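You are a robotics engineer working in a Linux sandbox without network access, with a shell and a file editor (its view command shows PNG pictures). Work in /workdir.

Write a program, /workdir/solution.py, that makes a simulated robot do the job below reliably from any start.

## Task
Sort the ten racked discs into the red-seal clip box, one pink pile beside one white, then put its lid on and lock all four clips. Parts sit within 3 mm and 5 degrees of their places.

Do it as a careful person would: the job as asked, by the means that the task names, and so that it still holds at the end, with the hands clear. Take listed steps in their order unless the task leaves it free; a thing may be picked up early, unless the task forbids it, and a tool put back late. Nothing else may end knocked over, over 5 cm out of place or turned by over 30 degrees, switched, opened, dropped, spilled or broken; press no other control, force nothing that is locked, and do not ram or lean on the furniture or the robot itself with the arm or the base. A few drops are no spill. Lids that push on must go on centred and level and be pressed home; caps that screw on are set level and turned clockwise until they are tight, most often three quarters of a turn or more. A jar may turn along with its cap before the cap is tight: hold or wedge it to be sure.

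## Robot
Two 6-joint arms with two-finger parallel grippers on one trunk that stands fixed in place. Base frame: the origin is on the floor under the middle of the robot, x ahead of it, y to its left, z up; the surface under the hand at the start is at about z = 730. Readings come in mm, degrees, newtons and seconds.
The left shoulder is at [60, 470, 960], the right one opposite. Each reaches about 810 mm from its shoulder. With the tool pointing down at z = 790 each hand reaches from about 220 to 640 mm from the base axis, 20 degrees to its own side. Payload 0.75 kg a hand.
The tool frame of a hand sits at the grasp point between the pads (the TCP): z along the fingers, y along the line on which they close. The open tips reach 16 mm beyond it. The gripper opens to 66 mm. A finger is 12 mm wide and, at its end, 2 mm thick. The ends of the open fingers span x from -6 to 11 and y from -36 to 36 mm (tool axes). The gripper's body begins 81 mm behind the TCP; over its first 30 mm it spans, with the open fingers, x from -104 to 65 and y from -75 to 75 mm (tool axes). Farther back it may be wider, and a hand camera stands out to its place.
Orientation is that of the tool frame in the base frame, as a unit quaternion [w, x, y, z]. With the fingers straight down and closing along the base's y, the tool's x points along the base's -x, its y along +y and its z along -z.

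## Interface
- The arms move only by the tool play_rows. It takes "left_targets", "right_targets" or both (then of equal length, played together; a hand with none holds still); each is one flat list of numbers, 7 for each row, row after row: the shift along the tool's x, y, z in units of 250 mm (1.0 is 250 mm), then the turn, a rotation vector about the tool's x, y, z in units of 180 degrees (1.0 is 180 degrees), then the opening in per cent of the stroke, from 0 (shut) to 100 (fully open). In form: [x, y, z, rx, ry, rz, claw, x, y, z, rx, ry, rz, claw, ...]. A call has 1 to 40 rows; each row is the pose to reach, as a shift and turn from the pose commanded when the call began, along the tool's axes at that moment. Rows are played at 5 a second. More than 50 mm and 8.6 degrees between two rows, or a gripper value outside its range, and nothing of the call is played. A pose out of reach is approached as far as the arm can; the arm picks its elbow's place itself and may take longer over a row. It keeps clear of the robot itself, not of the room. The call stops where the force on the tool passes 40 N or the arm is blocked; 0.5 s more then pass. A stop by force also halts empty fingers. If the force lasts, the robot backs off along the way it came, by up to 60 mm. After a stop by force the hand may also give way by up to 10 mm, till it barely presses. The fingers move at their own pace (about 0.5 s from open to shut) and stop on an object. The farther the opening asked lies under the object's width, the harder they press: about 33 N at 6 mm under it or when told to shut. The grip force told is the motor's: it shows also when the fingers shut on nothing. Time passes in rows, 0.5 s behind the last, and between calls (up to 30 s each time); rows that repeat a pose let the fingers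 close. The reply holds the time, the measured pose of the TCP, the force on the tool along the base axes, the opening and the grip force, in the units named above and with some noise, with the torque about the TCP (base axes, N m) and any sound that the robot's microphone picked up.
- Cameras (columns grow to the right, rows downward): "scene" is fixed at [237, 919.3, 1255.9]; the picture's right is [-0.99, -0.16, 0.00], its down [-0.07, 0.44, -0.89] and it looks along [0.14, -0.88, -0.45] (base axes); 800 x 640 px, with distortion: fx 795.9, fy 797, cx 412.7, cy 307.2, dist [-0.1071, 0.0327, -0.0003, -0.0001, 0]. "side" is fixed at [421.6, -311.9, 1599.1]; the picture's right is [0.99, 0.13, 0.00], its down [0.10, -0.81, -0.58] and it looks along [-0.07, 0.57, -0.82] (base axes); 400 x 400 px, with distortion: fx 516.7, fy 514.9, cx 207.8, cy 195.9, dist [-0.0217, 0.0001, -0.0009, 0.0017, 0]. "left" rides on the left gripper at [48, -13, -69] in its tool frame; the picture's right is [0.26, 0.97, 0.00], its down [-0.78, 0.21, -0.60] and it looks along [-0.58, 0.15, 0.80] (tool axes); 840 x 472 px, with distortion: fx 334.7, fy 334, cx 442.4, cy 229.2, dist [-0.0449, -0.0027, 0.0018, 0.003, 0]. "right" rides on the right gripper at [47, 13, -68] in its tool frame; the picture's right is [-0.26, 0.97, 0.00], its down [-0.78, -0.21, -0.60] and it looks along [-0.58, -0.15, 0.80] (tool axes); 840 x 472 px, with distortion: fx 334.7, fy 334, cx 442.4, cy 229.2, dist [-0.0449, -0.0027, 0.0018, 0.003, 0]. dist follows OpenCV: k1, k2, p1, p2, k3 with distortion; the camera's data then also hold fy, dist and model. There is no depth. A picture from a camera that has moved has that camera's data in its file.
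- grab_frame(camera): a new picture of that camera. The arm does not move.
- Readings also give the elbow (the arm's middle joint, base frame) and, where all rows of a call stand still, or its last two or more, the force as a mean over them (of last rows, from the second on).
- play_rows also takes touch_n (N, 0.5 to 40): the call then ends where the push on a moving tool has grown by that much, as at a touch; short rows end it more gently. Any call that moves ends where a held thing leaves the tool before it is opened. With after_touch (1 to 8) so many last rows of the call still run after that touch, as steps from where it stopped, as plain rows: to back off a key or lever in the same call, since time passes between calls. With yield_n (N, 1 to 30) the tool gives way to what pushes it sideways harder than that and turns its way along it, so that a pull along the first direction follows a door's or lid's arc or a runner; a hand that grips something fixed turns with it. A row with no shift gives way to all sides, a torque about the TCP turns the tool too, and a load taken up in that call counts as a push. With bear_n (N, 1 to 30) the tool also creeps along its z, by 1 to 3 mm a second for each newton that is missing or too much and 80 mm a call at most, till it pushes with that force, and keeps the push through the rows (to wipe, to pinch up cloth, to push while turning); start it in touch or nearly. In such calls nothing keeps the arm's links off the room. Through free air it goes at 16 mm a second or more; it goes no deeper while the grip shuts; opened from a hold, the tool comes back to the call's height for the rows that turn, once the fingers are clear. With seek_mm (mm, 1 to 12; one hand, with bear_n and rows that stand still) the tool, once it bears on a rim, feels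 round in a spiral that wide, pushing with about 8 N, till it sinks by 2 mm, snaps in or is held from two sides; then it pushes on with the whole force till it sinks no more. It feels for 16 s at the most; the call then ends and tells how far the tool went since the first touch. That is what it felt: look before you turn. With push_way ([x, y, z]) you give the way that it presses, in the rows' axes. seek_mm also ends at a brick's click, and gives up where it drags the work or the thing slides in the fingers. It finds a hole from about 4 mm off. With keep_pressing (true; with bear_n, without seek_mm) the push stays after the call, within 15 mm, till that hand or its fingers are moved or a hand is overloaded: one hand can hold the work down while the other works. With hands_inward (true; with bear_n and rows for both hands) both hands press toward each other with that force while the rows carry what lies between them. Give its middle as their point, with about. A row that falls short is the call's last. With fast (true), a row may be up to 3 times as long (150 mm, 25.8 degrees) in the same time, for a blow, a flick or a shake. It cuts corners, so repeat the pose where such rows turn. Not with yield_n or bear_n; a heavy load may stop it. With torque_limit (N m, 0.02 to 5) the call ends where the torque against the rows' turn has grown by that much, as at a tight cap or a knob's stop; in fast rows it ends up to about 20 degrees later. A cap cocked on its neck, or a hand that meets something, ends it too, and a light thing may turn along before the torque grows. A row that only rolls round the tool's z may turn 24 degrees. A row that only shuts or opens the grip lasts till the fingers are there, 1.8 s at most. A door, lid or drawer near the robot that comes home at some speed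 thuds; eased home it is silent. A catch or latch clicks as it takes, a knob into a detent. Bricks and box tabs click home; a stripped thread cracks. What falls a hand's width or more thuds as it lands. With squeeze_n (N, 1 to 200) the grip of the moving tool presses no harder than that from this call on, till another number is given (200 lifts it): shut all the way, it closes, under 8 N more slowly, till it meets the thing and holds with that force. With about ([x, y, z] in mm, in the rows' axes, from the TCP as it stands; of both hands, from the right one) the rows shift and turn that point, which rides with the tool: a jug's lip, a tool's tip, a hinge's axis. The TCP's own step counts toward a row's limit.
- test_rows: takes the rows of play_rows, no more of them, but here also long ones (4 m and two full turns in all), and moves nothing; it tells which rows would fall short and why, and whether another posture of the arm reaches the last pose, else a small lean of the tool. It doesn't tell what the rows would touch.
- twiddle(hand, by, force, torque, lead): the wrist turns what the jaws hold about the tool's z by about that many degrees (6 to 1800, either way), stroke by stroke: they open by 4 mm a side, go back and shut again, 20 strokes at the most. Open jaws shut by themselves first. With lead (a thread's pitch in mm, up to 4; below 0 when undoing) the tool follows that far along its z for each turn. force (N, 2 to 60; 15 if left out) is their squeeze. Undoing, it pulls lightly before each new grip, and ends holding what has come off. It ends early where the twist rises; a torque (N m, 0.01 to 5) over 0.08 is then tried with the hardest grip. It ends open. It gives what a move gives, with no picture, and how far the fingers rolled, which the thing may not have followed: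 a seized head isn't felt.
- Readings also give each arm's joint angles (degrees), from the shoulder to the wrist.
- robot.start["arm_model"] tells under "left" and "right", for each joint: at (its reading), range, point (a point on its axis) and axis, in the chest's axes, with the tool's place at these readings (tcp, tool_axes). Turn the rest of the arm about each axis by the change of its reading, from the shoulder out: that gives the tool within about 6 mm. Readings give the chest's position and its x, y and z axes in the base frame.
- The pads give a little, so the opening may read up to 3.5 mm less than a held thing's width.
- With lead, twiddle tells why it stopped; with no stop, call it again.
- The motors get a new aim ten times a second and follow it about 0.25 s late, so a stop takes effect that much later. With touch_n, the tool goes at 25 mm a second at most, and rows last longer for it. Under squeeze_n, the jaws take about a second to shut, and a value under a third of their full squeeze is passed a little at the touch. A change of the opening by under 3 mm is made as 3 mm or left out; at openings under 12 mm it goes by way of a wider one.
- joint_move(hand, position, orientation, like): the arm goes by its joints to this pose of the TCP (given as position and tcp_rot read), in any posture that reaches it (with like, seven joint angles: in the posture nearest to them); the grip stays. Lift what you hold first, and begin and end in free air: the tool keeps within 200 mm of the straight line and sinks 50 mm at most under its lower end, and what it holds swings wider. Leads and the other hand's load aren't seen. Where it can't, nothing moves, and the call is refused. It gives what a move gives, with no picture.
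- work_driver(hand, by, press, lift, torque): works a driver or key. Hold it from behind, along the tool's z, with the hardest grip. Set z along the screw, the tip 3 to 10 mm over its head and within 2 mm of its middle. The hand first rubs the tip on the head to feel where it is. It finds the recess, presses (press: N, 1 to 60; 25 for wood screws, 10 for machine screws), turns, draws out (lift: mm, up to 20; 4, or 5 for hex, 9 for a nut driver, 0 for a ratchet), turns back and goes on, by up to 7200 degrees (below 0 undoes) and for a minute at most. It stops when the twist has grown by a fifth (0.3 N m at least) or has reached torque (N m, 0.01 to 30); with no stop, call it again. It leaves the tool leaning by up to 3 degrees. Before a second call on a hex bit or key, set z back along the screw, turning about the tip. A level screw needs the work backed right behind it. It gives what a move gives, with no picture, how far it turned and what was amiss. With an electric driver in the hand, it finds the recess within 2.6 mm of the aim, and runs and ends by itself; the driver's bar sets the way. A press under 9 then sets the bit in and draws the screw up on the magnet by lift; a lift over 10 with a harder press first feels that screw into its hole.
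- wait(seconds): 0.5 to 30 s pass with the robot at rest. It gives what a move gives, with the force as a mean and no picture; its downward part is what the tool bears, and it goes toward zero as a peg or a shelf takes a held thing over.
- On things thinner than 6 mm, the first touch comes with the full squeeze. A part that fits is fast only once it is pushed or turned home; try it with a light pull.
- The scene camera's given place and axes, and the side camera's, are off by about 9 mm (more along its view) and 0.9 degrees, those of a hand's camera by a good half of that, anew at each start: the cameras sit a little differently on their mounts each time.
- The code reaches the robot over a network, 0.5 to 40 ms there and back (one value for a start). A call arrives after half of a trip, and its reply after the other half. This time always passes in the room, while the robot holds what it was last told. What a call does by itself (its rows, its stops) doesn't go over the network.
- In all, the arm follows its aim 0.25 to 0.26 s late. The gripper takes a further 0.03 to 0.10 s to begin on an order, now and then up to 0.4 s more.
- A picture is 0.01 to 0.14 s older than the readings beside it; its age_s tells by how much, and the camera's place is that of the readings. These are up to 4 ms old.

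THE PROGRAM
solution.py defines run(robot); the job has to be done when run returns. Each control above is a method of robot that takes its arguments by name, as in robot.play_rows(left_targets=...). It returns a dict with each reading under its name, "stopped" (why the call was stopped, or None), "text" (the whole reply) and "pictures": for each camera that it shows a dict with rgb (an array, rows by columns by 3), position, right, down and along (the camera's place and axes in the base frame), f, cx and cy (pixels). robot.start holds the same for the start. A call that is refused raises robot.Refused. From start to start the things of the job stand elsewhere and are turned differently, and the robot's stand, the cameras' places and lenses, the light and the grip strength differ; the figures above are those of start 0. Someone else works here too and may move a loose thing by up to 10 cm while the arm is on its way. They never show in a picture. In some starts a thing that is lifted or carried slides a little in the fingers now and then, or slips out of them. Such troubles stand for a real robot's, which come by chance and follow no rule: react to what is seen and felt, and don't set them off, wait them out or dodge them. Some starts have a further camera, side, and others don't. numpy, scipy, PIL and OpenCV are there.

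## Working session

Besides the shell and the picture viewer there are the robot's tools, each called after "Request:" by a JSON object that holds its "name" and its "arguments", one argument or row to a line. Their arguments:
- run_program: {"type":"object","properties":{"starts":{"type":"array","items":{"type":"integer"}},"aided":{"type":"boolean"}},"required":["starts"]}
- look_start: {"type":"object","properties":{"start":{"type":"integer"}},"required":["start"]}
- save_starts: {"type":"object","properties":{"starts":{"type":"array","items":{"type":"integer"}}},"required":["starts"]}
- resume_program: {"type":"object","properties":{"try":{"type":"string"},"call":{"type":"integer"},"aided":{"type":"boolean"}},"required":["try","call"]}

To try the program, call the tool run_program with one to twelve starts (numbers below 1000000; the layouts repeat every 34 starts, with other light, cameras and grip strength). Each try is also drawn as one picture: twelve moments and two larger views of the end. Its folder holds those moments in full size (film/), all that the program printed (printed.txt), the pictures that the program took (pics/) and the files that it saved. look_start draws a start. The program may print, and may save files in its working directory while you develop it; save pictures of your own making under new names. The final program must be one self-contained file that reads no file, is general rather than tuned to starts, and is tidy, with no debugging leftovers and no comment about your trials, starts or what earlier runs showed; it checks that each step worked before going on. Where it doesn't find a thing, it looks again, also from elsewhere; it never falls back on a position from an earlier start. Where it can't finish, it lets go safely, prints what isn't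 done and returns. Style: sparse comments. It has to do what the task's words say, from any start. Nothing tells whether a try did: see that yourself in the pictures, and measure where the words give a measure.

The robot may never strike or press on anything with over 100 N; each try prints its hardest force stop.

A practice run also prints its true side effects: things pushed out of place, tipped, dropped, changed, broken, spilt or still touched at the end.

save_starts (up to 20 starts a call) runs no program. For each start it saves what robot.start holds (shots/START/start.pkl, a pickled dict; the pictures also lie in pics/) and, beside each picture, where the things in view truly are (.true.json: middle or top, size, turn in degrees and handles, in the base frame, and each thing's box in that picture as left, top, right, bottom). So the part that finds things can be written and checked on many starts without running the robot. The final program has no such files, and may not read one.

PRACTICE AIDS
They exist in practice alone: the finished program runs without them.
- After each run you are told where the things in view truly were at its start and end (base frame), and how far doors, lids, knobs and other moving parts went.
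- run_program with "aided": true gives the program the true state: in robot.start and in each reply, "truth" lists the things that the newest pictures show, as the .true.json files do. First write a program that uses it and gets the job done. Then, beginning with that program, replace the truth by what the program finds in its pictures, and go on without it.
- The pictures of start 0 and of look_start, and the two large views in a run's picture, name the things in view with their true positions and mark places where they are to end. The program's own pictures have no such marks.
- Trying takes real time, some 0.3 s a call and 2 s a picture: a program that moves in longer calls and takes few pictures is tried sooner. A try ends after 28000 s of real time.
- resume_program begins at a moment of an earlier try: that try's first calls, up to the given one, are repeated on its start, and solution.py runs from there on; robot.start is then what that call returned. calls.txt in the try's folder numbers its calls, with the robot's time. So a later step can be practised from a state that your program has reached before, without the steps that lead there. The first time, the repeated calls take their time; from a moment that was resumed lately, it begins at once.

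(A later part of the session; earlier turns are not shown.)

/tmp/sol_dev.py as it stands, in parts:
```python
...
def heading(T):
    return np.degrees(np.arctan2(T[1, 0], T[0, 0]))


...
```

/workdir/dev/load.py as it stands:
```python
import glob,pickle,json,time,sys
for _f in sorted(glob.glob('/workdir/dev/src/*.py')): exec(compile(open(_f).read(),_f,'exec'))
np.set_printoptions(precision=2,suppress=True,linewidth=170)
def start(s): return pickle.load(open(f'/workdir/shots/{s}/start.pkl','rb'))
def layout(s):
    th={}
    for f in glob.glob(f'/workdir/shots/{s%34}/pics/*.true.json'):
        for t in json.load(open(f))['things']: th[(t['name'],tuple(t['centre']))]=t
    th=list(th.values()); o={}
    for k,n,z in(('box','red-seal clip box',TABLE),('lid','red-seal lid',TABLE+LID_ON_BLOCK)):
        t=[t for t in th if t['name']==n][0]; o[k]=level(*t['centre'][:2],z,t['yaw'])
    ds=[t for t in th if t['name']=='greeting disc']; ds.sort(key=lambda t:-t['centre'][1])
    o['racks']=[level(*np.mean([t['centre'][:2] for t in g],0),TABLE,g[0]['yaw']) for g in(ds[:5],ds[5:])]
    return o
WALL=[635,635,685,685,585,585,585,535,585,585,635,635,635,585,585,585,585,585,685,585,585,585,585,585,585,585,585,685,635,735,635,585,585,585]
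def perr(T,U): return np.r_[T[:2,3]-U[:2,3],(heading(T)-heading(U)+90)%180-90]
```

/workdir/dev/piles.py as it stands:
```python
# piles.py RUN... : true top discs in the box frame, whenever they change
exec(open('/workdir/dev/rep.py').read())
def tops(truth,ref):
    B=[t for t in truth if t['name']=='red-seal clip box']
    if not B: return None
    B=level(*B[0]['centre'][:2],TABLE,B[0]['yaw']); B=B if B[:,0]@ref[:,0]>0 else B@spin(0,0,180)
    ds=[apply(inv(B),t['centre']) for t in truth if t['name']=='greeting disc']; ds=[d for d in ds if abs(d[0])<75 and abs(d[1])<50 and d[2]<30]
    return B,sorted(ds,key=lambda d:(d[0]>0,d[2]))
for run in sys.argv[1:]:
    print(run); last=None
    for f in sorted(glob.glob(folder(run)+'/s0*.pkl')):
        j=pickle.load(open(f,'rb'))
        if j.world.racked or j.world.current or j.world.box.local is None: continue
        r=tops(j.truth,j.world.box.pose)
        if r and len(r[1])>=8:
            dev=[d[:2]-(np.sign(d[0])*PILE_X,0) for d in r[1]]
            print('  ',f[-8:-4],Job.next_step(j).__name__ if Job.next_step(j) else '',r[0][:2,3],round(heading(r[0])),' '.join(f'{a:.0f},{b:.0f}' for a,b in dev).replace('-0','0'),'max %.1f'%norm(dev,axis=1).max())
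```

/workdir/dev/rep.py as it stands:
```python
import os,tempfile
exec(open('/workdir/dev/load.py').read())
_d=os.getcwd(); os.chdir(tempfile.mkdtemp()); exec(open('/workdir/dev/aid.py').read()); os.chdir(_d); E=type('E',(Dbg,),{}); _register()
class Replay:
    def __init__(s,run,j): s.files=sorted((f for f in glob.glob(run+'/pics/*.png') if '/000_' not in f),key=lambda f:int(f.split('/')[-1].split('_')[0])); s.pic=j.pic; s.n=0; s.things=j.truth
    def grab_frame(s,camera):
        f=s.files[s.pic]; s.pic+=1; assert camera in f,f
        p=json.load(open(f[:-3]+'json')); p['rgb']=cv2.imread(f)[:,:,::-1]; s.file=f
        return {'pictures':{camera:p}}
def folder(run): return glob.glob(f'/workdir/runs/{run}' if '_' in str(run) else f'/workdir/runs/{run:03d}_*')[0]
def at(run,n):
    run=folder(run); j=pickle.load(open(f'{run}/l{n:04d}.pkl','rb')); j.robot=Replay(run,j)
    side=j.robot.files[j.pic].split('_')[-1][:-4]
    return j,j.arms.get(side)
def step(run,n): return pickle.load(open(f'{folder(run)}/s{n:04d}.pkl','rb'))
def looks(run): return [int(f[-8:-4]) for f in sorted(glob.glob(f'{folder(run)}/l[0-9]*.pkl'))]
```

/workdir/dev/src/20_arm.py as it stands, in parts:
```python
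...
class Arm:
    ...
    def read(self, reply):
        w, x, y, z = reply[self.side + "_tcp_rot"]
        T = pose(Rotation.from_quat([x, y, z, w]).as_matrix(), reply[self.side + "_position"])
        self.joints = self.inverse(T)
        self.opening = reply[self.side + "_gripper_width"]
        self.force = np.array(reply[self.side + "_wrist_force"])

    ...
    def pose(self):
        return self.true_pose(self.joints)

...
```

Request:
{"name": "run_program", "arguments": {
  "starts": [113,109,87,128,129,132,134,147],
  "aided": true
}}

```text
start 113: the program ran to its end; ended at 719 s after 572 calls; force stops 1, the hardest at 40 N; side effects: none; picture: runs/063_start113/film.png
truly, at the start (base frame, mm): red-seal clip box middle [365.0, 33.0, 760.0], turned 25.0 degrees; greeting disc middle [292.0, 302.0, 775.0], turned -111.0 degrees; greeting disc middle [325.0, 289.0, 775.0], turned -111.0 degrees; greeting disc middle [359.0, 276.0, 775.0], turned -111.0 degrees; greeting disc middle [392.0, 263.0, 775.0], turned -111.0 degrees; greeting disc middle [426.0, 250.0, 775.0], turned -111.0 degrees; greeting disc middle [434.0, -159.0, 775.0], turned -88.0 degrees; greeting disc middle [470.0, -157.0, 775.0], turned -88.0 degrees; greeting disc middle [506.0, -156.0, 775.0], turned -88.0 degrees; greeting disc middle [542.0, -154.0, 775.0], turned -88.0 degrees; greeting disc middle [578.0, -153.0, 775.0], turned -88.0 degrees; red-seal lid middle [542.0, 19.0, 776.0], turned -93.0 degrees; red lid four-dot clip middle [477.0, 22.0, 780.0], turned to 0.0 degrees (shut 90.0, open 0.0); disc rack middle [359.0, 276.0, 744.0], turned -111.0 degrees; red lid three-dot clip middle [546.0, 111.0, 780.0], turned to 0.0 degrees (shut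 90.0, open 0.0); disc rack middle [506.0, -156.0, 744.0], turned -88.0 degrees
truly, at the end (base frame, mm): red-seal clip box middle [359.0, 33.0, 760.0], turned 30.0 degrees; greeting disc middle [386.0, 58.0, 734.0], turned -70.0 degrees; greeting disc middle [330.0, 15.0, 733.0], turned -56.0 degrees; greeting disc middle [386.0, 58.0, 736.0], turned -70.0 degrees; greeting disc middle [386.0, 58.0, 733.0], turned -69.0 degrees; greeting disc middle [330.0, 15.0, 735.0], turned -57.0 degrees; greeting disc middle [331.0, 12.0, 737.0], turned -57.0 degrees; greeting disc middle [385.0, 58.0, 740.0], turned -69.0 degrees; greeting disc middle [330.0, 14.0, 736.0], turned -59.0 degrees; greeting disc middle [386.0, 58.0, 737.0], turned -85.0 degrees; greeting disc middle [386.0, 59.0, 739.0], turned -69.0 degrees; red-seal lid middle [359.0, 33.0, 792.0], turned -150.0 degrees; disc rack middle [361.0, 275.0, 744.0], turned -111.0 degrees
truly, parts that move: red lid four-dot clip turns from 90 (shut) to 0 (open) degrees: 0 at the start, 0 to 90 on the way, 90 at the end; red lid three-dot clip turns from 90 (shut) to 0 (open) degrees: 0 at the start, 0 to 90 on the way, 90 at the end; red lid one-dot clip turns from 90 (shut) to 0 (open) degrees: 0 at the start, 0 to 90 on the way, 90 at the end; red lid two-dot clip turns from 90 (shut) to 0 (open) degrees: 0 at the start, 0 to 90 on the way, 90 at the end
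Trying again: the right arm did not get there (stopped in row 4 (right hand): the force on the tool passed its limit at 40 N (the readings are from after the stop); the commanded pose is now the measured one)

start 109: the program ran to its end; ended at 683 s after 529 calls; force stops 0; side effects: none; picture: runs/063_start109/film.png
truly, at the start (base frame, mm): red-seal clip box middle [284.0, 128.0, 760.0], turned -117.0 degrees; greeting disc middle [242.0, 355.0, 775.0], turned -107.0 degrees; greeting disc middle [276.0, 344.0, 775.0], turned -107.0 degrees; greeting disc middle [310.0, 333.0, 775.0], turned -107.0 degrees; greeting disc middle [345.0, 323.0, 775.0], turned -107.0 degrees; greeting disc middle [379.0, 312.0, 775.0], turned -107.0 degrees; greeting disc middle [328.0, -128.0, 775.0], turned -83.0 degrees; greeting disc middle [364.0, -124.0, 775.0], turned -83.0 degrees; greeting disc middle [400.0, -119.0, 775.0], turned -83.0 degrees; greeting disc middle [436.0, -115.0, 775.0], turned -83.0 degrees; greeting disc middle [471.0, -111.0, 775.0], turned -83.0 degrees; red-seal lid middle [457.0, 100.0, 776.0], turned -82.0 degrees; red lid one-dot clip middle [470.0, 8.0, 780.0], turned to 0.0 degrees (shut 90.0, open 0.0); red lid four-dot clip middle [393.0, 90.0, 780.0], turned to 0.0 degrees (shut 90.0, open 0.0); disc rack middle [400.0, -119.0, 744.0], turned -83.0 degrees; red lid three-dot clip middle [443.0, 191.0, 780.0], turned to 0.0 degrees (shut 90.0, open 0.0)
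truly, at the end (base frame, mm): red-seal clip box middle [289.0, 135.0, 760.0], turned -111.0 degrees; greeting disc middle [303.0, 167.0, 734.0], turned 163.0 degrees; greeting disc middle [273.0, 104.0, 735.0], turned 148.0 degrees; greeting disc middle [302.0, 167.0, 736.0], turned -33.0 degrees; greeting disc middle [302.0, 167.0, 733.0], turned -34.0 degrees; greeting disc middle [273.0, 104.0, 733.0], turned -17.0 degrees; greeting disc middle [275.0, 103.0, 737.0], turned -46.0 degrees; greeting disc middle [303.0, 167.0, 737.0], turned 9.0 degrees; greeting disc middle [273.0, 104.0, 736.0], turned -60.0 degrees; greeting disc middle [301.0, 168.0, 739.0], turned 5.0 degrees; greeting disc middle [302.0, 167.0, 740.0], turned 10.0 degrees; red-seal lid middle [289.0, 135.0, 792.0], turned -111.0 degrees; disc rack middle [310.0, 334.0, 744.0], turned -107.0 degrees; red lid three-dot clip middle [319.0, 213.0, 785.0], turned to 90.0 degrees (shut 90.0, open 0.0); red lid four-dot clip middle [237.0, 155.0, 785.0], turned to 90.0 degrees (shut 90.0, open 0.0)
truly, parts that move: red lid one-dot clip turns from 90 (shut) to 0 (open) degrees: 0 at the start, 0 to 90 on the way, 90 at the end; red lid four-dot clip turns from 90 (shut) to 0 (open) degrees: 0 at the start, 0 to 90 on the way, 90 at the end; red lid three-dot clip turns from 90 (shut) to 0 (open) degrees: 0 at the start, 0 to 90 on the way, 90 at the end; red lid two-dot clip turns from 90 (shut) to 0 (open) degrees: 0 at the start, 0 to 90 on the way, 90 at the end

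start 87: the program ran to its end; ended at 815 s after 590 calls; force stops 0; side effects: none; picture: runs/063_start87/film.png
truly, at the start (base frame, mm): red-seal clip box middle [318.0, 47.0, 760.0], turned -7.0 degrees; greeting disc middle [223.0, 238.0, 775.0], turned -91.0 degrees; greeting disc middle [259.0, 238.0, 775.0], turned -91.0 degrees; greeting disc middle [295.0, 237.0, 775.0], turned -91.0 degrees; greeting disc middle [331.0, 236.0, 775.0], turned -91.0 degrees; greeting disc middle [367.0, 235.0, 775.0], turned -91.0 degrees; greeting disc middle [389.0, -159.0, 775.0], turned -110.0 degrees; greeting disc middle [423.0, -171.0, 775.0], turned -110.0 degrees; greeting disc middle [457.0, -184.0, 775.0], turned -110.0 degrees; greeting disc middle [490.0, -196.0, 775.0], turned -110.0 degrees; greeting disc middle [524.0, -208.0, 775.0], turned -110.0 degrees; red-seal lid middle [494.0, 68.0, 776.0], turned -85.0 degrees; red lid four-dot clip middle [429.0, 62.0, 780.0], turned to 0.0 degrees (shut 90.0, open 0.0); disc rack middle [295.0, 237.0, 744.0], turned -91.0 degrees; red lid three-dot clip middle [485.0, 160.0, 780.0], turned to 0.0 degrees (shut 90.0, open 0.0); disc rack middle [457.0, -184.0, 744.0], turned -110.0 degrees
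truly, at the end (base frame, mm): red-seal clip box middle [330.0, 57.0, 760.0], turned -6.0 degrees; greeting disc middle [295.0, 63.0, 737.0], turned -88.0 degrees; greeting disc middle [365.0, 53.0, 733.0], turned -103.0 degrees; greeting disc middle [295.0, 61.0, 739.0], turned -88.0 degrees; greeting disc middle [296.0, 62.0, 733.0], turned -88.0 degrees; greeting disc middle [365.0, 53.0, 735.0], turned -105.0 degrees; greeting disc middle [365.0, 52.0, 736.0], turned -104.0 degrees; greeting disc middle [295.0, 62.0, 734.0], turned -89.0 degrees; greeting disc middle [364.0, 52.0, 737.0], turned -103.0 degrees; greeting disc middle [296.0, 65.0, 736.0], turned -72.0 degrees; greeting disc middle [295.0, 61.0, 740.0], turned -73.0 degrees; red-seal lid middle [330.0, 57.0, 792.0], turned -6.0 degrees; disc rack middle [294.0, 237.0, 744.0], turned -91.0 degrees
truly, parts that move: red lid four-dot clip turns from 90 (shut) to 0 (open) degrees: 0 at the start, 0 to 90 on the way, 90 at the end; red lid three-dot clip turns from 90 (shut) to 0 (open) degrees: 0 at the start, 0 to 90 on the way, 90 at the end; red lid one-dot clip turns from 90 (shut) to 0 (open) degrees: 0 at the start, 0 to 90 on the way, 90 at the end; red lid two-dot clip turns from 90 (shut) to 0 (open) degrees: 0 at the start, 0 to 90 on the way, 90 at the end
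Trying again: the lid is not seated

start 128: the program ran to its end; ended at 782 s after 589 calls; force stops 0; side effects: none; picture: runs/063_start128/film.png
truly, at the start (base frame, mm): red-seal clip box middle [340.0, 207.0, 760.0], turned 117.0 degrees; greeting disc middle [258.0, 397.0, 775.0], turned -87.0 degrees; greeting disc middle [294.0, 399.0, 775.0], turned -87.0 degrees; greeting disc middle [330.0, 400.0, 775.0], turned -87.0 degrees; greeting disc middle [366.0, 402.0, 775.0], turned -87.0 degrees; greeting disc middle [402.0, 403.0, 775.0], turned -87.0 degrees; greeting disc middle [372.0, -50.0, 775.0], turned -88.0 degrees; greeting disc middle [408.0, -49.0, 775.0], turned -88.0 degrees; greeting disc middle [444.0, -48.0, 775.0], turned -88.0 degrees; greeting disc middle [480.0, -47.0, 775.0], turned -88.0 degrees; greeting disc middle [516.0, -45.0, 775.0], turned -88.0 degrees; red-seal lid middle [513.0, 184.0, 776.0], turned -108.0 degrees; disc rack middle [330.0, 400.0, 744.0], turned -87.0 degrees; red lid one-dot clip middle [485.0, 96.0, 780.0], turned to 0.0 degrees (shut 90.0, open 0.0); disc rack middle [444.0, -48.0, 744.0], turned -88.0 degrees; red lid three-dot clip middle [541.0, 272.0, 780.0], turned to 0.0 degrees (shut 90.0, open 0.0)
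truly, at the end (base frame, mm): red-seal clip box middle [341.0, 207.0, 760.0], turned 123.0 degrees; greeting disc middle [322.0, 237.0, 734.0], turned -140.0 degrees; greeting disc middle [360.0, 178.0, 734.0], turned -151.0 degrees; greeting disc middle [320.0, 236.0, 737.0], turned -140.0 degrees; greeting disc middle [321.0, 236.0, 733.0], turned -140.0 degrees; greeting disc middle [363.0, 180.0, 736.0], turned -135.0 degrees; greeting disc middle [322.0, 237.0, 740.0], turned -169.0 degrees; greeting disc middle [361.0, 178.0, 738.0], turned -120.0 degrees; greeting disc middle [324.0, 233.0, 736.0], turned 179.0 degrees; greeting disc middle [320.0, 235.0, 739.0], turned 176.0 degrees; red-seal lid middle [341.0, 207.0, 792.0], turned -57.0 degrees; disc rack middle [329.0, 401.0, 744.0], turned -88.0 degrees; red lid three-dot clip middle [296.0, 276.0, 785.0], turned to 90.0 degrees (shut 90.0, open 0.0); red lid two-dot clip middle [388.0, 237.0, 785.0], turned to 90.0 degrees (shut 90.0, open 0.0); red lid four-dot clip middle [295.0, 177.0, 785.0], turned to 90.0 degrees (shut 90.0, open 0.0)
truly, parts that move: red lid one-dot clip turns from 90 (shut) to 0 (open) degrees: 0 at the start, 0 to 90 on the way, 90 at the end; red lid three-dot clip turns from 90 (shut) to 0 (open) degrees: 0 at the start, 0 to 90 on the way, 90 at the end; red lid four-dot clip turns from 90 (shut) to 0 (open) degrees: 0 at the start, 0 to 90 on the way, 90 at the end; red lid two-dot clip turns from 90 (shut) to 0 (open) degrees: 0 at the start, 0 to 90 on the way, 90 at the end
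Trying again: the lid is not seated

start 129: the program ran to its end; ended at 742 s after 550 calls; force stops 0; side effects: none; picture: runs/063_start129/film.png
truly, at the start (base frame, mm): red-seal clip box middle [380.0, 75.0, 760.0], turned -81.0 degrees; greeting disc middle [446.0, 270.0, 775.0], turned -94.0 degrees; greeting disc middle [482.0, 267.0, 775.0], turned -94.0 degrees; greeting disc middle [518.0, 265.0, 775.0], turned -94.0 degrees; greeting disc middle [554.0, 263.0, 775.0], turned -94.0 degrees; greeting disc middle [590.0, 260.0, 775.0], turned -94.0 degrees; greeting disc middle [397.0, -111.0, 775.0], turned -102.0 degrees; greeting disc middle [433.0, -119.0, 775.0], turned -102.0 degrees; greeting disc middle [468.0, -126.0, 775.0], turned -102.0 degrees; greeting disc middle [503.0, -133.0, 775.0], turned -102.0 degrees; greeting disc middle [538.0, -140.0, 775.0], turned -102.0 degrees; red-seal lid middle [573.0, 60.0, 776.0], turned -83.0 degrees; red lid four-dot clip middle [509.0, 52.0, 780.0], turned to 0.0 degrees (shut 90.0, open 0.0); disc rack middle [468.0, -126.0, 744.0], turned -102.0 degrees; red lid three-dot clip middle [562.0, 152.0, 780.0], turned to 0.0 degrees (shut 90.0, open 0.0); disc rack middle [518.0, 265.0, 744.0], turned -94.0 degrees
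truly, at the end (base frame, mm): red-seal clip box middle [377.0, 79.0, 760.0], turned -78.0 degrees; greeting disc middle [370.0, 114.0, 734.0], turned -160.0 degrees; greeting disc middle [385.0, 44.0, 733.0], turned 19.0 degrees; greeting disc middle [371.0, 114.0, 733.0], turned -161.0 degrees; greeting disc middle [369.0, 114.0, 736.0], turned -161.0 degrees; greeting disc middle [383.0, 43.0, 735.0], turned -161.0 degrees; greeting disc middle [385.0, 44.0, 737.0], turned -55.0 degrees; greeting disc middle [371.0, 114.0, 737.0], turned 4.0 degrees; greeting disc middle [385.0, 44.0, 736.0], turned -56.0 degrees; greeting disc middle [371.0, 114.0, 740.0], turned 6.0 degrees; greeting disc middle [370.0, 114.0, 739.0], turned -6.0 degrees; red-seal lid middle [377.0, 79.0, 792.0], turned -78.0 degrees; red lid three-dot clip middle [361.0, 160.0, 785.0], turned to 90.0 degrees (shut 90.0, open 0.0)
truly, parts that move: red lid four-dot clip turns from 90 (shut) to 0 (open) degrees: 0 at the start, 0 to 90 on the way, 90 at the end; red lid three-dot clip turns from 90 (shut) to 0 (open) degrees: 0 at the start, 0 to 90 on the way, 90 at the end; red lid one-dot clip turns from 90 (shut) to 0 (open) degrees: 0 at the start, 0 to 90 on the way, 90 at the end; red lid two-dot clip turns from 90 (shut) to 0 (open) degrees: 0 at the start, 0 to 90 on the way, 90 at the end

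start 132: the program ran to its end; ended at 713 s after 532 calls; force stops 0; side effects: none; picture: runs/063_start132/film.png
truly, at the start (base frame, mm): red-seal clip box middle [386.0, 133.0, 760.0], turned -77.0 degrees; greeting disc middle [333.0, 296.0, 775.0], turned -84.0 degrees; greeting disc middle [369.0, 300.0, 775.0], turned -84.0 degrees; greeting disc middle [405.0, 304.0, 775.0], turned -84.0 degrees; greeting disc middle [441.0, 308.0, 775.0], turned -84.0 degrees; greeting disc middle [476.0, 312.0, 775.0], turned -84.0 degrees; greeting disc middle [352.0, -79.0, 775.0], turned -93.0 degrees; greeting disc middle [388.0, -81.0, 775.0], turned -93.0 degrees; greeting disc middle [424.0, -83.0, 775.0], turned -93.0 degrees; greeting disc middle [460.0, -85.0, 775.0], turned -93.0 degrees; greeting disc middle [496.0, -87.0, 775.0], turned -93.0 degrees; red-seal lid middle [558.0, 124.0, 776.0], turned -106.0 degrees; disc rack middle [424.0, -83.0, 744.0], turned -93.0 degrees; red lid one-dot clip middle [533.0, 35.0, 780.0], turned to 0.0 degrees (shut 90.0, open 0.0); disc rack middle [405.0, 304.0, 744.0], turned -84.0 degrees; red lid four-dot clip middle [496.0, 142.0, 780.0], turned to 0.0 degrees (shut 90.0, open 0.0)
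truly, at the end (base frame, mm): red-seal clip box middle [385.0, 131.0, 760.0], turned -71.0 degrees; greeting disc middle [374.0, 165.0, 733.0], turned -156.0 degrees; greeting disc middle [395.0, 98.0, 735.0], turned 26.0 degrees; greeting disc middle [375.0, 165.0, 736.0], turned -156.0 degrees; greeting disc middle [375.0, 165.0, 734.0], turned -156.0 degrees; greeting disc middle [395.0, 98.0, 733.0], turned 27.0 degrees; greeting disc middle [396.0, 98.0, 736.0], turned -4.0 degrees; greeting disc middle [373.0, 165.0, 740.0], turned 163.0 degrees; greeting disc middle [394.0, 98.0, 737.0], turned -139.0 degrees; greeting disc middle [372.0, 165.0, 737.0], turned 160.0 degrees; greeting disc middle [378.0, 166.0, 739.0], turned 99.0 degrees; red-seal lid middle [385.0, 131.0, 792.0], turned -71.0 degrees; disc rack middle [406.0, 304.0, 744.0], turned -84.0 degrees; red lid three-dot clip middle [359.0, 210.0, 785.0], turned to 90.0 degrees (shut 90.0, open 0.0)
truly, parts that move: red lid one-dot clip turns from 90 (shut) to 0 (open) degrees: 0 at the start, 0 to 90 on the way, 90 at the end; red lid four-dot clip turns from 90 (shut) to 0 (open) degrees: 0 at the start, 0 to 90 on the way, 90 at the end; red lid three-dot clip turns from 90 (shut) to 0 (open) degrees: 0 at the start, 0 to 90 on the way, 90 at the end; red lid two-dot clip turns from 90 (shut) to 0 (open) degrees: 0 at the start, 0 to 90 on the way, 90 at the end

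start 134: the program ran to its end; ended at 946 s after 688 calls; force stops 0; side effects: none; picture: runs/063_start134/film.png
truly, at the start (base frame, mm): red-seal clip box middle [296.0, 59.0, 760.0], turned -103.0 degrees; greeting disc middle [293.0, 236.0, 775.0], turned -58.0 degrees; greeting disc middle [323.0, 255.0, 775.0], turned -58.0 degrees; greeting disc middle [354.0, 274.0, 775.0], turned -58.0 degrees; greeting disc middle [384.0, 294.0, 775.0], turned -58.0 degrees; greeting disc middle [415.0, 313.0, 775.0], turned -58.0 degrees; greeting disc middle [260.0, -111.0, 775.0], turned -92.0 degrees; greeting disc middle [296.0, -112.0, 775.0], turned -92.0 degrees; greeting disc middle [332.0, -113.0, 775.0], turned -92.0 degrees; greeting disc middle [368.0, -114.0, 775.0], turned -92.0 degrees; greeting disc middle [404.0, -115.0, 775.0], turned -92.0 degrees; red-seal lid middle [450.0, 84.0, 776.0], turned -99.0 degrees; red lid four-dot clip middle [386.0, 94.0, 780.0], turned to 0.0 degrees (shut 90.0, open 0.0); red lid three-dot clip middle [464.0, 176.0, 780.0], turned to 0.0 degrees (shut 90.0, open 0.0); lid block middle [450.0, 84.0, 752.0], turned -99.0 degrees; disc rack middle [354.0, 274.0, 744.0], turned -58.0 degrees
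truly, at the end (base frame, mm): red-seal clip box middle [308.0, 65.0, 760.0], turned -101.0 degrees; greeting disc middle [313.0, 98.0, 733.0], turned -18.0 degrees; greeting disc middle [300.0, 30.0, 733.0], turned -2.0 degrees; greeting disc middle [314.0, 98.0, 736.0], turned -21.0 degrees; greeting disc middle [313.0, 98.0, 734.0], turned -19.0 degrees; greeting disc middle [301.0, 29.0, 735.0], turned -2.0 degrees; greeting disc middle [299.0, 30.0, 737.0], turned -18.0 degrees; greeting disc middle [314.0, 98.0, 737.0], turned 11.0 degrees; greeting disc middle [299.0, 30.0, 736.0], turned -17.0 degrees; greeting disc middle [314.0, 98.0, 739.0], turned 11.0 degrees; greeting disc middle [313.0, 98.0, 740.0], turned 23.0 degrees; red-seal lid middle [307.0, 65.0, 792.0], turned -100.0 degrees; disc rack middle [356.0, 277.0, 744.0], turned -58.0 degrees; red lid three-dot clip middle [322.0, 147.0, 785.0], turned to 90.0 degrees (shut 90.0, open 0.0)
truly, parts that move: red lid four-dot clip turns from 90 (shut) to 0 (open) degrees: 0 at the start, 0 to 90 on the way, 90 at the end; red lid three-dot clip turns from 90 (shut) to 0 (open) degrees: 0 at the start, 0 to 90 on the way, 90 at the end; red lid one-dot clip turns from 90 (shut) to 0 (open) degrees: 0 at the start, 0 to 90 on the way, 90 at the end; red lid two-dot clip turns from 90 (shut) to 0 (open) degrees: 0 at the start, 0 to 90 on the way, 90 at the end
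Trying again: the disc was lost from sight
Trying again: the fingers came up empty
Trying again: the rack is not where it was
Trying again: the rack is not where it was
Trying again: the rack is not where it was

start 147: the program ran to its end; ended at 712 s after 547 calls; force stops 0; side effects: none; picture: runs/063_start147/film.png
truly, at the start (base frame, mm): red-seal clip box middle [365.0, 33.0, 760.0], turned 25.0 degrees; greeting disc middle [292.0, 302.0, 775.0], turned -111.0 degrees; greeting disc middle [325.0, 289.0, 775.0], turned -111.0 degrees; greeting disc middle [359.0, 276.0, 775.0], turned -111.0 degrees; greeting disc middle [392.0, 263.0, 775.0], turned -111.0 degrees; greeting disc middle [426.0, 250.0, 775.0], turned -111.0 degrees; greeting disc middle [434.0, -159.0, 775.0], turned -88.0 degrees; greeting disc middle [470.0, -157.0, 775.0], turned -88.0 degrees; greeting disc middle [506.0, -156.0, 775.0], turned -88.0 degrees; greeting disc middle [542.0, -154.0, 775.0], turned -88.0 degrees; greeting disc middle [578.0, -153.0, 775.0], turned -88.0 degrees; red-seal lid middle [542.0, 19.0, 776.0], turned -93.0 degrees; red lid four-dot clip middle [477.0, 22.0, 780.0], turned to 0.0 degrees (shut 90.0, open 0.0); disc rack middle [359.0, 276.0, 744.0], turned -111.0 degrees; red lid three-dot clip middle [546.0, 111.0, 780.0], turned to 0.0 degrees (shut 90.0, open 0.0); lid block middle [542.0, 19.0, 752.0], turned -93.0 degrees
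truly, at the end (base frame, mm): red-seal clip box middle [345.0, 16.0, 760.0], turned 53.0 degrees; greeting disc middle [371.0, 42.0, 734.0], turned -57.0 degrees; greeting disc middle [319.0, -5.0, 733.0], turned -40.0 degrees; greeting disc middle [371.0, 41.0, 733.0], turned -56.0 degrees; greeting disc middle [371.0, 41.0, 736.0], turned -57.0 degrees; greeting disc middle [319.0, -5.0, 734.0], turned -39.0 degrees; greeting disc middle [319.0, -4.0, 737.0], turned 124.0 degrees; greeting disc middle [371.0, 39.0, 740.0], turned -57.0 degrees; greeting disc middle [319.0, -5.0, 736.0], turned -36.0 degrees; greeting disc middle [373.0, 40.0, 737.0], turned -70.0 degrees; greeting disc middle [372.0, 40.0, 739.0], turned 138.0 degrees; red-seal lid middle [345.0, 16.0, 792.0], turned -127.0 degrees; disc rack middle [362.0, 274.0, 744.0], turned -110.0 degrees
truly, parts that move: red lid four-dot clip turns from 90 (shut) to 0 (open) degrees: 0 at the start, 0 to 90 on the way, 90 at the end; red lid three-dot clip turns from 90 (shut) to 0 (open) degrees: 0 at the start, 0 to 90 on the way, 90 at the end; red lid one-dot clip turns from 90 (shut) to 0 (open) degrees: 0 at the start, 0 to 90 on the way, 90 at the end; red lid two-dot clip turns from 90 (shut) to 0 (open) degrees: 0 at the start, 0 to 90 on the way, 90 at the end
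```

```bash
cd /workdir; python3 dev/sumr.py 063 | cut -c1-220; grep -n -B12 -A8 'TROUBLE' runs/063_start113/log.txt | cut -c1-230
```

```text
063_start109 steps 32 #518 inspect t=650 misfit ['-0.0'] heard ['snap', 'click', 'click', 'click', 'click']
     pick_l:3.4 lay_li(0mm 0d):3.4 lock_c(4mm 2d):3.5 lock_c(2mm 0d):2.2 lock_c(3mm 0d):2.8 lock_c(3mm 0d):2.3 inspec(8mm 4d):3.9
       0,-1 0,-1 2,0 0,-3 1,1 0,0 1,1 1,1 1,2 1,1
       1,4 1,4 1,4 0,2 -1,-1 0,-2 -1,-1 0,-2 0,1 -1,-1
063_start113 steps 31 #561 inspect t=684 misfit ['3.7', '3.7', '1.0'] heard ['snap', 'click', 'click', 'click', 'click']
     #291 lay_disc TROUBLE the right arm did not get there (stopped in row 4 (right hand): the force on the tool passed its limit
     pick_l:3.1 lay_li(0mm 0d):3.1 lock_c(10mm 1d):2.8 lock_c(8mm 4d):8.2 lock_c(5mm 0d):8.2 lock_c(1mm 0d):9.1 inspec(4mm 0d):9.1
       0,3 0,3 0,2 -1,0 1,2 0,0 0,1 1,2 1,0 1,0
       1,-1 1,-1 1,-2 1,-4 1,8 1,8 1,8 1,8 1,9 0,9
063_start128 steps 33 #577 inspect t=749 misfit ['5.8', '5.8', '4.2', '4.2', '3.8', '0.7', '0.7', '0.5'] heard ['snap', 'click', 'click', 'click', 'click']
     #423 lay_lid TROUBLE the lid is not seated
     pick_l:3.6 lay_li(0mm 0d):3.6 pick_l(6mm 0d):4.0 lay_li(2mm 2d):4.0 lock_c(5mm 3d):3.2 lock_c(2mm 0d):4.3 lock_c(2mm 1d):4.5 lock_c(2mm 0d):4.2 inspec(1mm 0d):4.2
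       0,0 0,1 0,-2 0,0 1,1 0,0 -4,1 0,2 0,2 0,0
       1,-2 1,0 1,-4 0,-1 0,1 0,0 -4,0 0,2 0,2 0,0
063_start129 steps 32 #539 inspect t=710 misfit ['0.5', '0.5', '1.0'] heard ['snap', 'click', 'click', 'click', 'click']
     pick_l:1.9 lay_li(0mm 0d):1.9 lock_c(6mm 3d):2.8 lock_c(1mm 0d):2.0 lock_c(2mm 0d):2.0 lock_c(3mm 1d):2.2 inspec(2mm 1d):2.0
       0,0 -1,2 0,-1 0,0 0,-2 0,0 0,0 1,-1 0,0 0,-1
       -1,-1 -1,2 -1,-1 -1,-1 0,-1 0,0 1,1 0,-1 0,0 0,-1
063_start132 steps 31 #520 inspect t=676 misfit ['3.4', '3.4', '3.1', '3.1', '0.2'] heard ['snap', 'click', 'click', 'click', 'click']
     pick_l:4.3 lay_li(0mm 0d):4.3 lock_c(4mm 6d):3.0 lock_c(3mm 0d):3.5 lock_c(3mm 0d):3.5 lock_c(1mm 0d):4.5 inspec(1mm 0d):4.8
       0,0 0,1 -1,0 0,1 1,0 0,-1 0,-1 1,2 1,-4 1,1
       1,1 1,1 1,0 1,2 0,-1 0,-2 0,-2 1,1 0,-5 1,0
063_start134 steps 39 #677 inspect t=913 misfit ['0.2'] heard ['snap', 'click', 'click', 'click', 'click']
     #240 next_disc TROUBLE the disc was lost from sight
     #250 next_disc TROUBLE the fingers came up empty
     #268 next_disc TROUBLE the rack is not where it was
     #320 next_disc TROUBLE the rack is not where it was
     #345 next_disc TROUBLE the rack is not where it was
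     pick_l:2.1 lay_li(0mm 0d):2.1 lock_c(1mm 1d):2.6 lock_c(3mm 1d):2.4 lock_c(1mm 0d):2.4 lock_c(6mm 0d):2.3 lock_c(15mm 0d):2.3 inspec(6mm 0d):2.4
       -1,1 -1,0 -1,1 -1,2 1,0 1,0 1,-1 0,-1 1,-1 0,-1
       -1,1 -1,0 -1,2 -1,2 -2,1 -2,1 -2,0 -2,0 -2,0 -2,1
063_start147 steps 31 #536 inspect t=685 misfit ['3.7', '3.7', '0.9', '0.9', '0.0'] heard ['snap', 'click', 'click', 'click', 'click']
     pick_l:2.2 lay_li(0mm 0d):2.2 lock_c(23mm 28d):9.4 lock_c(2mm 0d):8.6 lock_c(2mm 0d):8.6 lock_c(2mm 0d):10.0 inspec(1mm 0d):9.5
       0,-1 0,2 1,2 -1,-1 0,1 1,2 0,1 0,0 0,0 0,0
       3,8 3,8 3,8 4,9 0,-6 1,-5 0,-6 1,-8 0,-7 -1,-7
063_start87 steps 34 #579 inspect t=782 misfit ['3.2', '3.2', '3.5', '3.5', '3.5', '1.1'] heard ['snap', 'click', 'click', 'click', 'click']
     #414 lay_lid TROUBLE the lid is not seated
     pick_l:3.8 lay_li(0mm 0d):3.8 pick_l(4mm 1d):3.3 lay_li(2mm 1d):2.9 lock_c(7mm 0d):2.7 lock_c(4mm 1d):4.4 lock_c(3mm 1d):4.7 lock_c(3mm 1d):4.4 lock_c(19mm 0d):4.4 inspec(2mm 0d):4.4
       0,0 0,0 0,1 0,1 1,0 1,-1 1,-4 1,-2 1,0 1,1
       0,0 0,0 0,1 1,1 -1,-1 0,-1 -1,-4 0,-2 0,0 0,0
128-  #290 r t0.3 o0.2 corr[ 0.   0.1 -0.3] r1:67/69 box:0/0 !lid:53/53 disc:44/47 W:28/28 Ebox[-6.5 -3.3 -0.7] held[ 2.   0.  34.7 -0.1]
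129-== #291 lay_disc t=336 wall=628,11,-0.8,s12 0.20 0.20 0.03 0.02
130-  plan white (np.float64(16.9645420330976), (0, 8, 0))
131-  scene#294 r0:17/17 r1:73/73 box:77/101 lid:157/160 disc:21/21 slide [-0. -0. -0.]
132-  #293 r t0.4 o0.2 corr[-0.3 -0.6  0.8] !r0:17/17 !r1:73/73 box:77/101 lid:157/160 !disc:21/21 P:54/60 W:40/55 Ebox[-6.7 -2.8 -0.9] Elid[-6.9 -5.4 -0.4] held[ 2.   0.  34.7 -0.1] inbox[-53.6   0.  117.8] err[ 0.5  0.2 -1.2]
133-  scene#299 r0:0/0 r1:73/73 box:76/96 lid:159/160 disc:16/22 slide [ 0. -0. -0.]
134-  #298 r t0.5 o0.2 corr[-0.2 -0.2  0. ] !r1:73/73 box:76/96 !lid:159/160 disc:16/22 P:57/60 W:35/46 Ebox[-6.7 -2.8 -0.9] held[ 2.   0.  34.7 -0.1] inbox[-60.9   0.5  63.2] err[ 0.4 -0.5 -0.8]
135-  scene#304 r0:0/0 r1:73/73 box:62/75 lid:158/160 disc:21/22 slide [-0.  0.  0.]
136-  #303 r t0.5 o0.2 corr[0.1 0.1 0. ] !r1:73/73 box:62/75 !lid:158/160 disc:21/22 P:50/51 W:34/44 Ebox[-5.8 -2.9 -0.9] held[ 1.8 -0.1 34.6 -0.1] inbox[-63.6   0.7  42.5] err[-0.  -0.2 -1.5]
137-  #311 r t0.1 o28.5 corr[0.6 0.4 0.2] !r0:15/15 box:38/49 disc:31/44 P:25/27 W:20/21 Ebox[-4.9 -1.8 -0.8] LEAN[-35.3  -1.5  13.4] slope12 finger-0.9 true[-35.8  -1.    9. ]T5
138-  #313 r t0.1 o28.4 corr[ 0.1  0.2 -0. ] !r0:15/15 box:34/44 disc:33/43 P:28/29 W:16/16 Ebox[-4.7 -1.5 -0.8] LEAN[-35.1  -1.5  13.5] slope11 finger2.1 true
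139-   #314 play_rows stopped in row 4 (right hand): the force on the tool passed its limit at 40 N (the readings are from after the stop); the commanded pose is now the measured one ['stops so far: 1, the hardest at 40 N', 'stopp
140:TROUBLE the right arm did not get there (stopped in row 4 (right hand): the force on the tool passed its limit at 40 N (the readings are from after the stop); the commanded pose is now the measured one)
141-== #315 next_disc t=363 wall=628,12,-0.8,s12 0.20 0.20 0.03
142-  #318 r t0.1 o20.4 corr[ 0.4  0.6 -0.3] r0:30/37 r1:80/81 box:37/48 lid:28/28 disc:33/38 P:19/19 Ebox[-4.8 -1.3 -0.8] Elid[-6.7 -4.6 -0.4]
143-  #320 r t0.1 o20.4 corr[0.  0.2 0.2] r0:31/37 r1:64/66 box:40/49 lid:23/23 disc:37/38 P:21/21 Ebox[-4.9 -1.3 -0.8] Elid[-6.6 -4.5 -0.5]
144-  #322 r t0.2 o20.4 corr[0.  0.1 0. ] !r0:13/25 r1:51/51 !box:36/48 lid:21/22 disc:34/38 P:15/21 Elid[-6.6 -4.4 -0.5]
145-  #329 r t0.1 o0.3 corr[ 0.2  0.2 -0.2] r1:76/79 disc:30/30 held[ 0.8  0.3 34.8  0.8]
146-== #329 lay_disc t=378 wall=628,12,-0.8,s12 0.20 0.19 0.02
147-  plan white (np.float64(16.073961827592342), (0, 8, 0))
148-  scene#332 r0:15/15 r1:80/80 box:76/98 lid:158/160 disc:19/19 slide [0. 0. 0.]
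```

```bash
cd /workdir; awk '/TROUBLE/ && !f {f=NR} {a[NR]=$0} END{for(i=f-8;i<f+62;i++) print a[i]}' runs/063_start134/log.txt | cut -c1-200
```

```text
  #240 l t0.1 o66.1 corr[ 0.5  0.2 -0.1] r0:75/75 !r1:16/47 box:142/144 lid:160/160 P:55/60 W:56/60 Ebox[-2.6  3.8  0.7] Elid[-2.3  7.2  1.2]
  true piles [-36.4   1.9   3. ] [-36.1   0.9   5. ] [35.7  1.1  3. ] [35.7  1.1  5. ] [35.7  1.1  6. ]
  est piles [array([35.6,  1.4]), array([-35.6,   0.9])] 
== #240 next_disc t=278 wall=580,95,1.5,s18 0.02 -0.01 -0.03 0.00 0.00
  #242 l t0.4 o20.0 corr[0. 0. 0.] !r1:22/51 !disc:0/30
  #244 l t0.1 o20.0 corr[0.2 0.1 0. ] r1:35/49 !disc:0/16
  #246 l t0.4 o20.0 corr[0. 0. 0.] !r1:23/52 !disc:0/31
  #249 l t0.1 o20.0 corr[0. 0. 0.] !r1:24/42 !disc:0/31
TROUBLE the disc was lost from sight
== #250 next_disc t=292 wall=580,94,1.5,s18 0.02 -0.02 -0.03 -0.02 -0.02
  #252 l t0.1 o20.0 corr[ 1.  -0.   0.4] !r1:17/39 disc:21/38
  #256 l t0.1 o20.0 corr[0.2 0.  0.1] !r1:0/17 disc:26/38
  #260 l t0.1 o20.0 corr[-0.9 -0.  -0.2] !r1:0/11 disc:19/31
  #267 l t0.1 o0.0 corr[0. 0. 0.] !r1:0/12 !disc:0/24 held[ 3.   0.  32.3  0. ]
TROUBLE the fingers came up empty
== #268 next_disc t=312 wall=580,94,1.5,s18 0.02 -0.02 -0.03 -0.02 -0.01
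  #270 l t0.4 o20.0 corr[0. 0. 0.] !r1:31/52 !disc:4/38
  #272 l t0.4 o20.0 corr[0. 0. 0.] !r1:32/51 !disc:0/18
  #274 l t0.4 o20.0 corr[-0.1  0.6 -0.1] r0:27/27 !r1:20/63 !disc:0/12
  #276 l t0.3 o20.0 corr[ 1.5 -0.2  0.4] r0:61/61 !r1:22/63 box:41/47 !disc:0/38 P:48/53 W:29/29 Ebox[-1.5  1.9  0.6]
  #278 l t0.1 o20.0 corr[0. 0. 0.] !r1:0/34 !disc:4/19
TROUBLE the rack is not where it was
== #279 survey t=335 wall=581,92,1.4,s18 0.02 -0.02 -0.03 -0.02 -0.01
  #281 l t0.8 o66.1 corr[-0.2  0.2 -0.1] r0:77/77 !r1:28/75 box:29/29 lid:120/120 Ebox[-1.5  2.1  0.6] Elid[-1.3  5.3  1.1]
  #283 l t0.1 o66.1 corr[ 0.  -0.2  0.1] r0:88/91 r1:46/49 box:58/58 lid:160/160 P:25/27 Ebox[-1.4  2.2  0.6] Elid[-1.3  5.1  1.2]
  #285 l t0.3 o66.1 corr[-0.   0.2 -0.3] r0:80/80 !r1:9/26 box:144/144 lid:128/128 P:58/60 W:54/60 Ebox[-1.4  2.1  0.5] Elid[-1.2  4.9  1.2]
  #287 l t0.3 o66.1 corr[ 0.2 -0.2  0.2] r0:67/104 !r1:26/69 box:100/100 lid:95/96 P:42/60 W:35/35 Ebox[-1.3  2.3  0.5] Elid[-1.3  5.   1.1]
  #290 r t0.2 o66.1 corr[ 0.3 -0.1  0.1] r0:35/35 box:50/51 lid:120/134 Ebox[-2.1  2.1  0.4] Elid[-2.   4.4  1.1]
  #292 r t0.3 o66.1 corr[-0.1 -0.6  0.7] r0:65/65 !r1:30/75 box:102/106 lid:150/151 P:57/60 W:32/33 Ebox[-2.6  1.8  0.4] Elid[-2.4  4.   1. ]
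  #295 l t0.9 o66.1 corr[ 0.2  0.2 -0.2] r0:87/89 !r1:20/50 lid:79/79 Elid[-2.4  4.   1. ]
  #297 l t0.7 o66.1 corr[-0.2  0.1 -0.1] r0:40/40 box:74/74 lid:160/160 P:45/47 Ebox[-2.5  1.7  0.4] Elid[-2.3  4.   1. ]
  #299 l t0.7 o66.1 corr[0.2 0.  0.3] r0:30/30 box:132/132 lid:160/160 P:58/60 W:57/60 Ebox[-2.5  1.7  0.4] Elid[-2.3  3.9  1. ]
  #301 l t0.8 o66.1 corr[-0.  0. -0.] r0:104/104 !r1:7/44 box:51/51 lid:120/120 P:22/23 Ebox[-2.5  1.7  0.4] Elid[-2.3  4.   1. ]
  #304 r t0.8 o66.1 corr[0.  0.1 0.3] r0:35/35 box:92/95 lid:61/61 P:46/48 W:26/26 Ebox[-2.9  1.5  0.4] Elid[-2.7  3.6  0.9]
  #306 r t0.7 o66.1 corr[-1.5 -0.4  0.8] r0:53/53 box:102/104 lid:152/152 P:44/46 W:25/25 Ebox[-3.5  1.4  0.3] Elid[-3.3  3.2  0.9]
  #309 l t0.1 o66.1 corr[ 0.   0.3 -0.1] r0:79/79 r1:30/36 box:110/116 lid:107/107 P:57/60 W:60/60 Ebox[-3.1  1.1  0.2] Elid[-2.9  2.8  0.9]
  #311 l t0.3 o66.1 corr[-0.  -0.1  0.1] r0:44/52 !r1:2/11 box:78/78 lid:160/160 P:19/23 W:25/25 Ebox[-3.1  1.2  0.2] Elid[-2.9  2.9  0.9]
  #313 l t0.4 o66.1 corr[-0.2  0.3  0. ] box:136/136 lid:160/160 P:47/60 W:59/60 Ebox[-3.1  1.1  0.2] Elid[-2.9  2.9  0.9]
  #315 l t0.3 o66.1 corr[ 0.2 -0.1  0.3] r0:74/104 !r1:28/68 box:110/110 lid:98/99 P:38/60 W:38/38 Ebox[-3.1  1.2  0.2] Elid[-2.9  2.9  0.9]
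  #318 r t0.2 o66.1 corr[ 0.3 -0.3 -0.2] r0:41/41 box:56/56 lid:118/135 Ebox[-3.1  1.3  0.2] Elid[-3.   2.9  0.9]
  #320 r t0.4 o66.1 corr[0.1 0.1 0.6] box:156/156 lid:160/160 P:58/60 W:60/60 Ebox[-3.2  1.2  0.2] Elid[-3.   2.9  0.9]
== #320 next_disc t=411 wall=579,90,1.1,s18 0.02 -0.01 -0.03 -0.02 -0.01
  #323 l t0.1 o20.2 corr[ 0.   0.1 -0.2] r0:38/38 !r1:2/37 box:61/72 lid:81/106 !disc:0/29 P:26/27 W:20/20 Ebox[-3.2  1.2  0.2] Elid[-3.1  2.9  0.9]
  #325 l t0.3 o20.2 corr[ 0.2  0.3 -0.2] r0:52/52 !r1:2/51 box:46/62 lid:49/59 !disc:7/12 P:56/59 W:39/45 Ebox[-3.1  1.2  0.2] Elid[-3.1  2.9  0.8]
  #327 l t0.1 o20.2 corr[0. 0. 0.] !r1:0/39 !disc:3/17
  #329 l t0.4 o20.2 corr[-0.1 -0.1 -0.1] r0:40/40 !r1:33/78 lid:32/32 !disc:4/38 Elid[-3.1  2.9  0.9]
  #331 l t0.1 o20.2 corr[ 0.7 -0.5  0.3] !r0:15/16 !r1:18/49 !disc:0/24
TROUBLE the rack is not where it was
== #332 survey t=440 wall=579,90,1.1,s18 0.02 -0.01 -0.03 -0.02 -0.01
  #334 l t0.9 o65.9 corr[-0.1  0.6 -0.4] r0:75/75 !r1:27/74 box:28/28 lid:119/119 Ebox[-3.   1.3  0.2] Elid[-3.   2.9  0.8]
  #336 l t0.1 o65.9 corr[-0.  -0.1 -0. ] r0:84/90 r1:46/49 box:55/55 lid:160/160 P:25/25 Ebox[-3.   1.1  0.2] Elid[-3.   2.8  0.9]
  #338 l t0.3 o65.9 corr[ 0.2  0.3 -0.5] r0:61/61 !r1:27/81 box:149/149 lid:160/160 P:57/60 W:53/60 Ebox[-3.   1.   0.2] Elid[-2.8  2.7  0.9]
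  #340 l t1.7 o65.9 corr[0. 0. 0.] 
  #343 r t0.2 o66.1 corr[-0.9 -1.   0.7] r0:49/49 box:122/130 lid:69/69 P:59/60 W:38/38 Ebox[-3.8  0.6  0.1] Elid[-3.6  2.   0.8]
  #345 r t0.3 o66.1 corr[-0.2 -0.1 -0.2] r0:66/66 !r1:6/31 box:89/93 lid:132/132 P:40/40 W:37/41 Ebox[-3.9  0.6  0.1] Elid[-3.6  1.9  0.8]
== #345 next_disc t=463 wall=578,89,1.0,s18 0.01 -0.01 -0.03 -0.02 -0.01
  #348 l t0.3 o20.0 corr[ 0.5 -0.   0.2] r0:36/36 !r1:11/51 box:114/154 !disc:0/29 P:57/60 W:54/60 Ebox[-3.9  0.5  0.1]
  #350 l t0.3 o20.0 corr[ 0.2  0.1 -0.3] r0:51/51 !r1:6/53 box:47/62 lid:33/37 !disc:0/19 P:55/59 W:35/46 Ebox[-3.6  0.4  0. ] Elid[-3.5  1.7  0.7]
  #352 l t0.2 o20.0 corr[0. 0. 0.] !r1:21/48 !disc:4/38
  #354 l t0.3 o20.0 corr[-0.1  0.2 -0.1] r0:33/34 !r1:32/74
  #356 l t0.5 o20.0 corr[-0.8 -0.2 -0.5] r0:20/20 !r1:2/54 !lid:20/63 !disc:1/12
TROUBLE the rack is not where it was
== #357 survey t=491 wall=579,89,1.0,s18 0.01 -0.01 -0.03 -0.02 -0.01
  #359 l t0.8 o66.1 corr[ 0.  -0.1 -0.2] r0:104/104 !r1:19/49 lid:99/99 Elid[-3.4  1.8  0.8]
  #361 l t0.8 o66.1 corr[-0.1 -0.1  0.1] r0:100/100 !r1:22/55 box:79/79 lid:160/160 P:28/29 Ebox[-3.5  0.4  0. ] Elid[-3.4  1.7  0.7]
  #363 l t0.8 o66.1 corr[-0.2 -0.1  0.1] r0:79/79 r1:65/65 box:131/131 lid:130/131 P:59/60 W:52/60 Ebox[-3.6  0.3  0. ] Elid[-3.3  1.6  0.7]
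  #365 l t0.3 o66.1 corr[ 0.1  0.  -0.1] r0:95/104 box:104/104 lid:159/160 P:31/48 W:25/25 Ebox[-3.5  0.4  0.1] Elid[-3.4  1.7  0.7]
  #368 r t0.1 o66.1 corr[-0.4  0.  -0.7] r0:36/36 r1:38/53 box:50/50 lid:117/134 Ebox[-3.8  0.3  0. ] Elid[-3.6  1.5  0.7]
  #370 r t0.1 o66.1 corr[-0.4 -0.3 -0.2] r0:65/65 r1:42/42 box:99/102 lid:153/155 P:55/55 W:30/31 Ebox[-4.   0.3 -0. ] Elid[-3.8  1.4  0.7]
== #370 next_disc t=516 wall=578,88,1.0,s18 0.22 0.20 0.02 0.00 0.00
```

```bash
cd /workdir; sed -n 1,16p runs/063_start134/log.txt | cut -c1-200; cat > dev/t_113.py <<'E'
exec(open('/workdir/dev/rep.py').read())
run='063_start134'
for n in looks(run)[:8]+[242,252,283,309,336,363,365]:
    j,arm=at(run,n); print(n,[None if r.local is None else (r.pose[:3,3].round(0),round(heading(r.pose))) for r in j.world.racks])
E
python3 dev/t_113.py
```

```text
== #0 calibrate t=0 wall=530,0,0.0,s0 0.00 0.00 0.00 0.00 0.00 0.00 0.00 0.00 0.00 0.00
   #2 play_rows None ['left_mean force: [8.14, -7.31, 3.94]', 'right_mean force: [-2.81, -5.18, -3.8]', "left joints allow a turn about the tool's z of: [220.0, -120.0]"]
   #4 grab_frame None ['taken']
== #8 calibrate t=8 wall=530,0,0.0,s0 0.00 0.00 0.00 0.00 0.00 0.00 0.00 0.00 0.00 0.00
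   #10 play_rows None ["right joints allow a turn about the tool's z of: [120.0, -220.0]"]
== #16 survey t=17 wall=530,0,0.0,s0 0.00 0.00 0.00 0.00 0.00 0.00 0.00 0.00 0.00 0.00
  #19 l t2.3 o65.7 corr[-3.8 -8.1 -4.7] r0:75/84 lid:111/111 Elid[ -4.4 -19.9  -0.9]
  #21 l t1.1 o65.7 corr[7.7 8.7 1.3] r0:55/67 r1:52/60 lid:160/160 Elid[ 8.4 -4.2  2.7]
  #23 l t0.8 o65.7 corr[-2.6  2.9  1.1] !r0:20/40 r1:25/36 box:148/149 lid:159/160 Ebox[ 1.8 -4.7  1.1] Elid[ 2.5 -2.1  1.7]
  #25 l t0.5 o65.7 corr[-1.  -0.  -0.5] r0:76/85 !r1:26/67 box:99/100 lid:89/91 Ebox[ 0.4 -4.1  0.7] Elid[ 0.9 -2.6  1.4]
  #28 r t0.2 o66.1 corr[-1.9 -7.4  5.4] r0:26/26 box:67/67 lid:109/111 Ebox[-1.3 -3.5  0.4] Elid[-0.8 -2.3  1.2]
  #30 r t0.2 o66.1 corr[-5.1  0.4  0.9] r0:34/34 !r1:6/30 box:95/95 lid:131/131 Ebox[-5.2 -2.7 -0.1] Elid[-4.5 -2.8  0.7]
== #30 next_disc t=43 wall=578,84,1.0,s18 0.03 0.16 0.19 0.04 0.13 0.03 0.00 -0.03 0.00 0.00
  #33 l t0.1 o19.8 corr[-0.4  0.1  0.7] r0:46/46 lid:89/89 disc:29/29 Elid[-5.3  0.7  0.7]
  #35 l t0.1 o19.8 corr[-0.2  0.8  0.6] r0:28/30 lid:86/86 disc:30/30 Elid[-5.8  1.8  0.6]
  #38 l t0.1 o19.8 corr[-0.1  0.2 -0.1] r0:24/25 lid:59/60 disc:30/33 Elid[-5.5  2.   0.6]
19 [None, None]
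21 [(array([374., 267., 730.]), 121), None]
23 [(array([376., 279., 730.]), 124), (array([308., 444., 730.]), 93)]
25 [(array([374., 283., 730.]), 123), (array([310., 451., 730.]), 92)]
28 [(array([352., 270., 730.]), 123), (array([310., 451., 730.]), 91)]
30 [(array([351., 270., 730.]), 123), (array([310., 452., 730.]), 91)]
33 [(array([349., 270., 730.]), 122), (array([309., 453., 730.]), 91)]
35 [(array([348., 274., 730.]), 123), (array([308., 458., 730.]), 91)]
242 [(array([351., 284., 730.]), 123), (array([308., 465., 730.]), 91)]
252 [(array([352., 283., 730.]), 123), (array([308., 465., 730.]), 92)]
283 [(array([353., 281., 730.]), 123), (array([309., 464., 730.]), 91)]
309 [(array([352., 280., 730.]), 122), (array([310., 463., 730.]), 91)]
336 [(array([353., 279., 730.]), 122), (array([309., 462., 730.]), 91)]
363 [(array([352., 279., 730.]), 122), (array([310., 461., 730.]), 91)]
365 [(array([353., 279., 730.]), 122), (array([ 330., -112.,  730.]), 89)]
```

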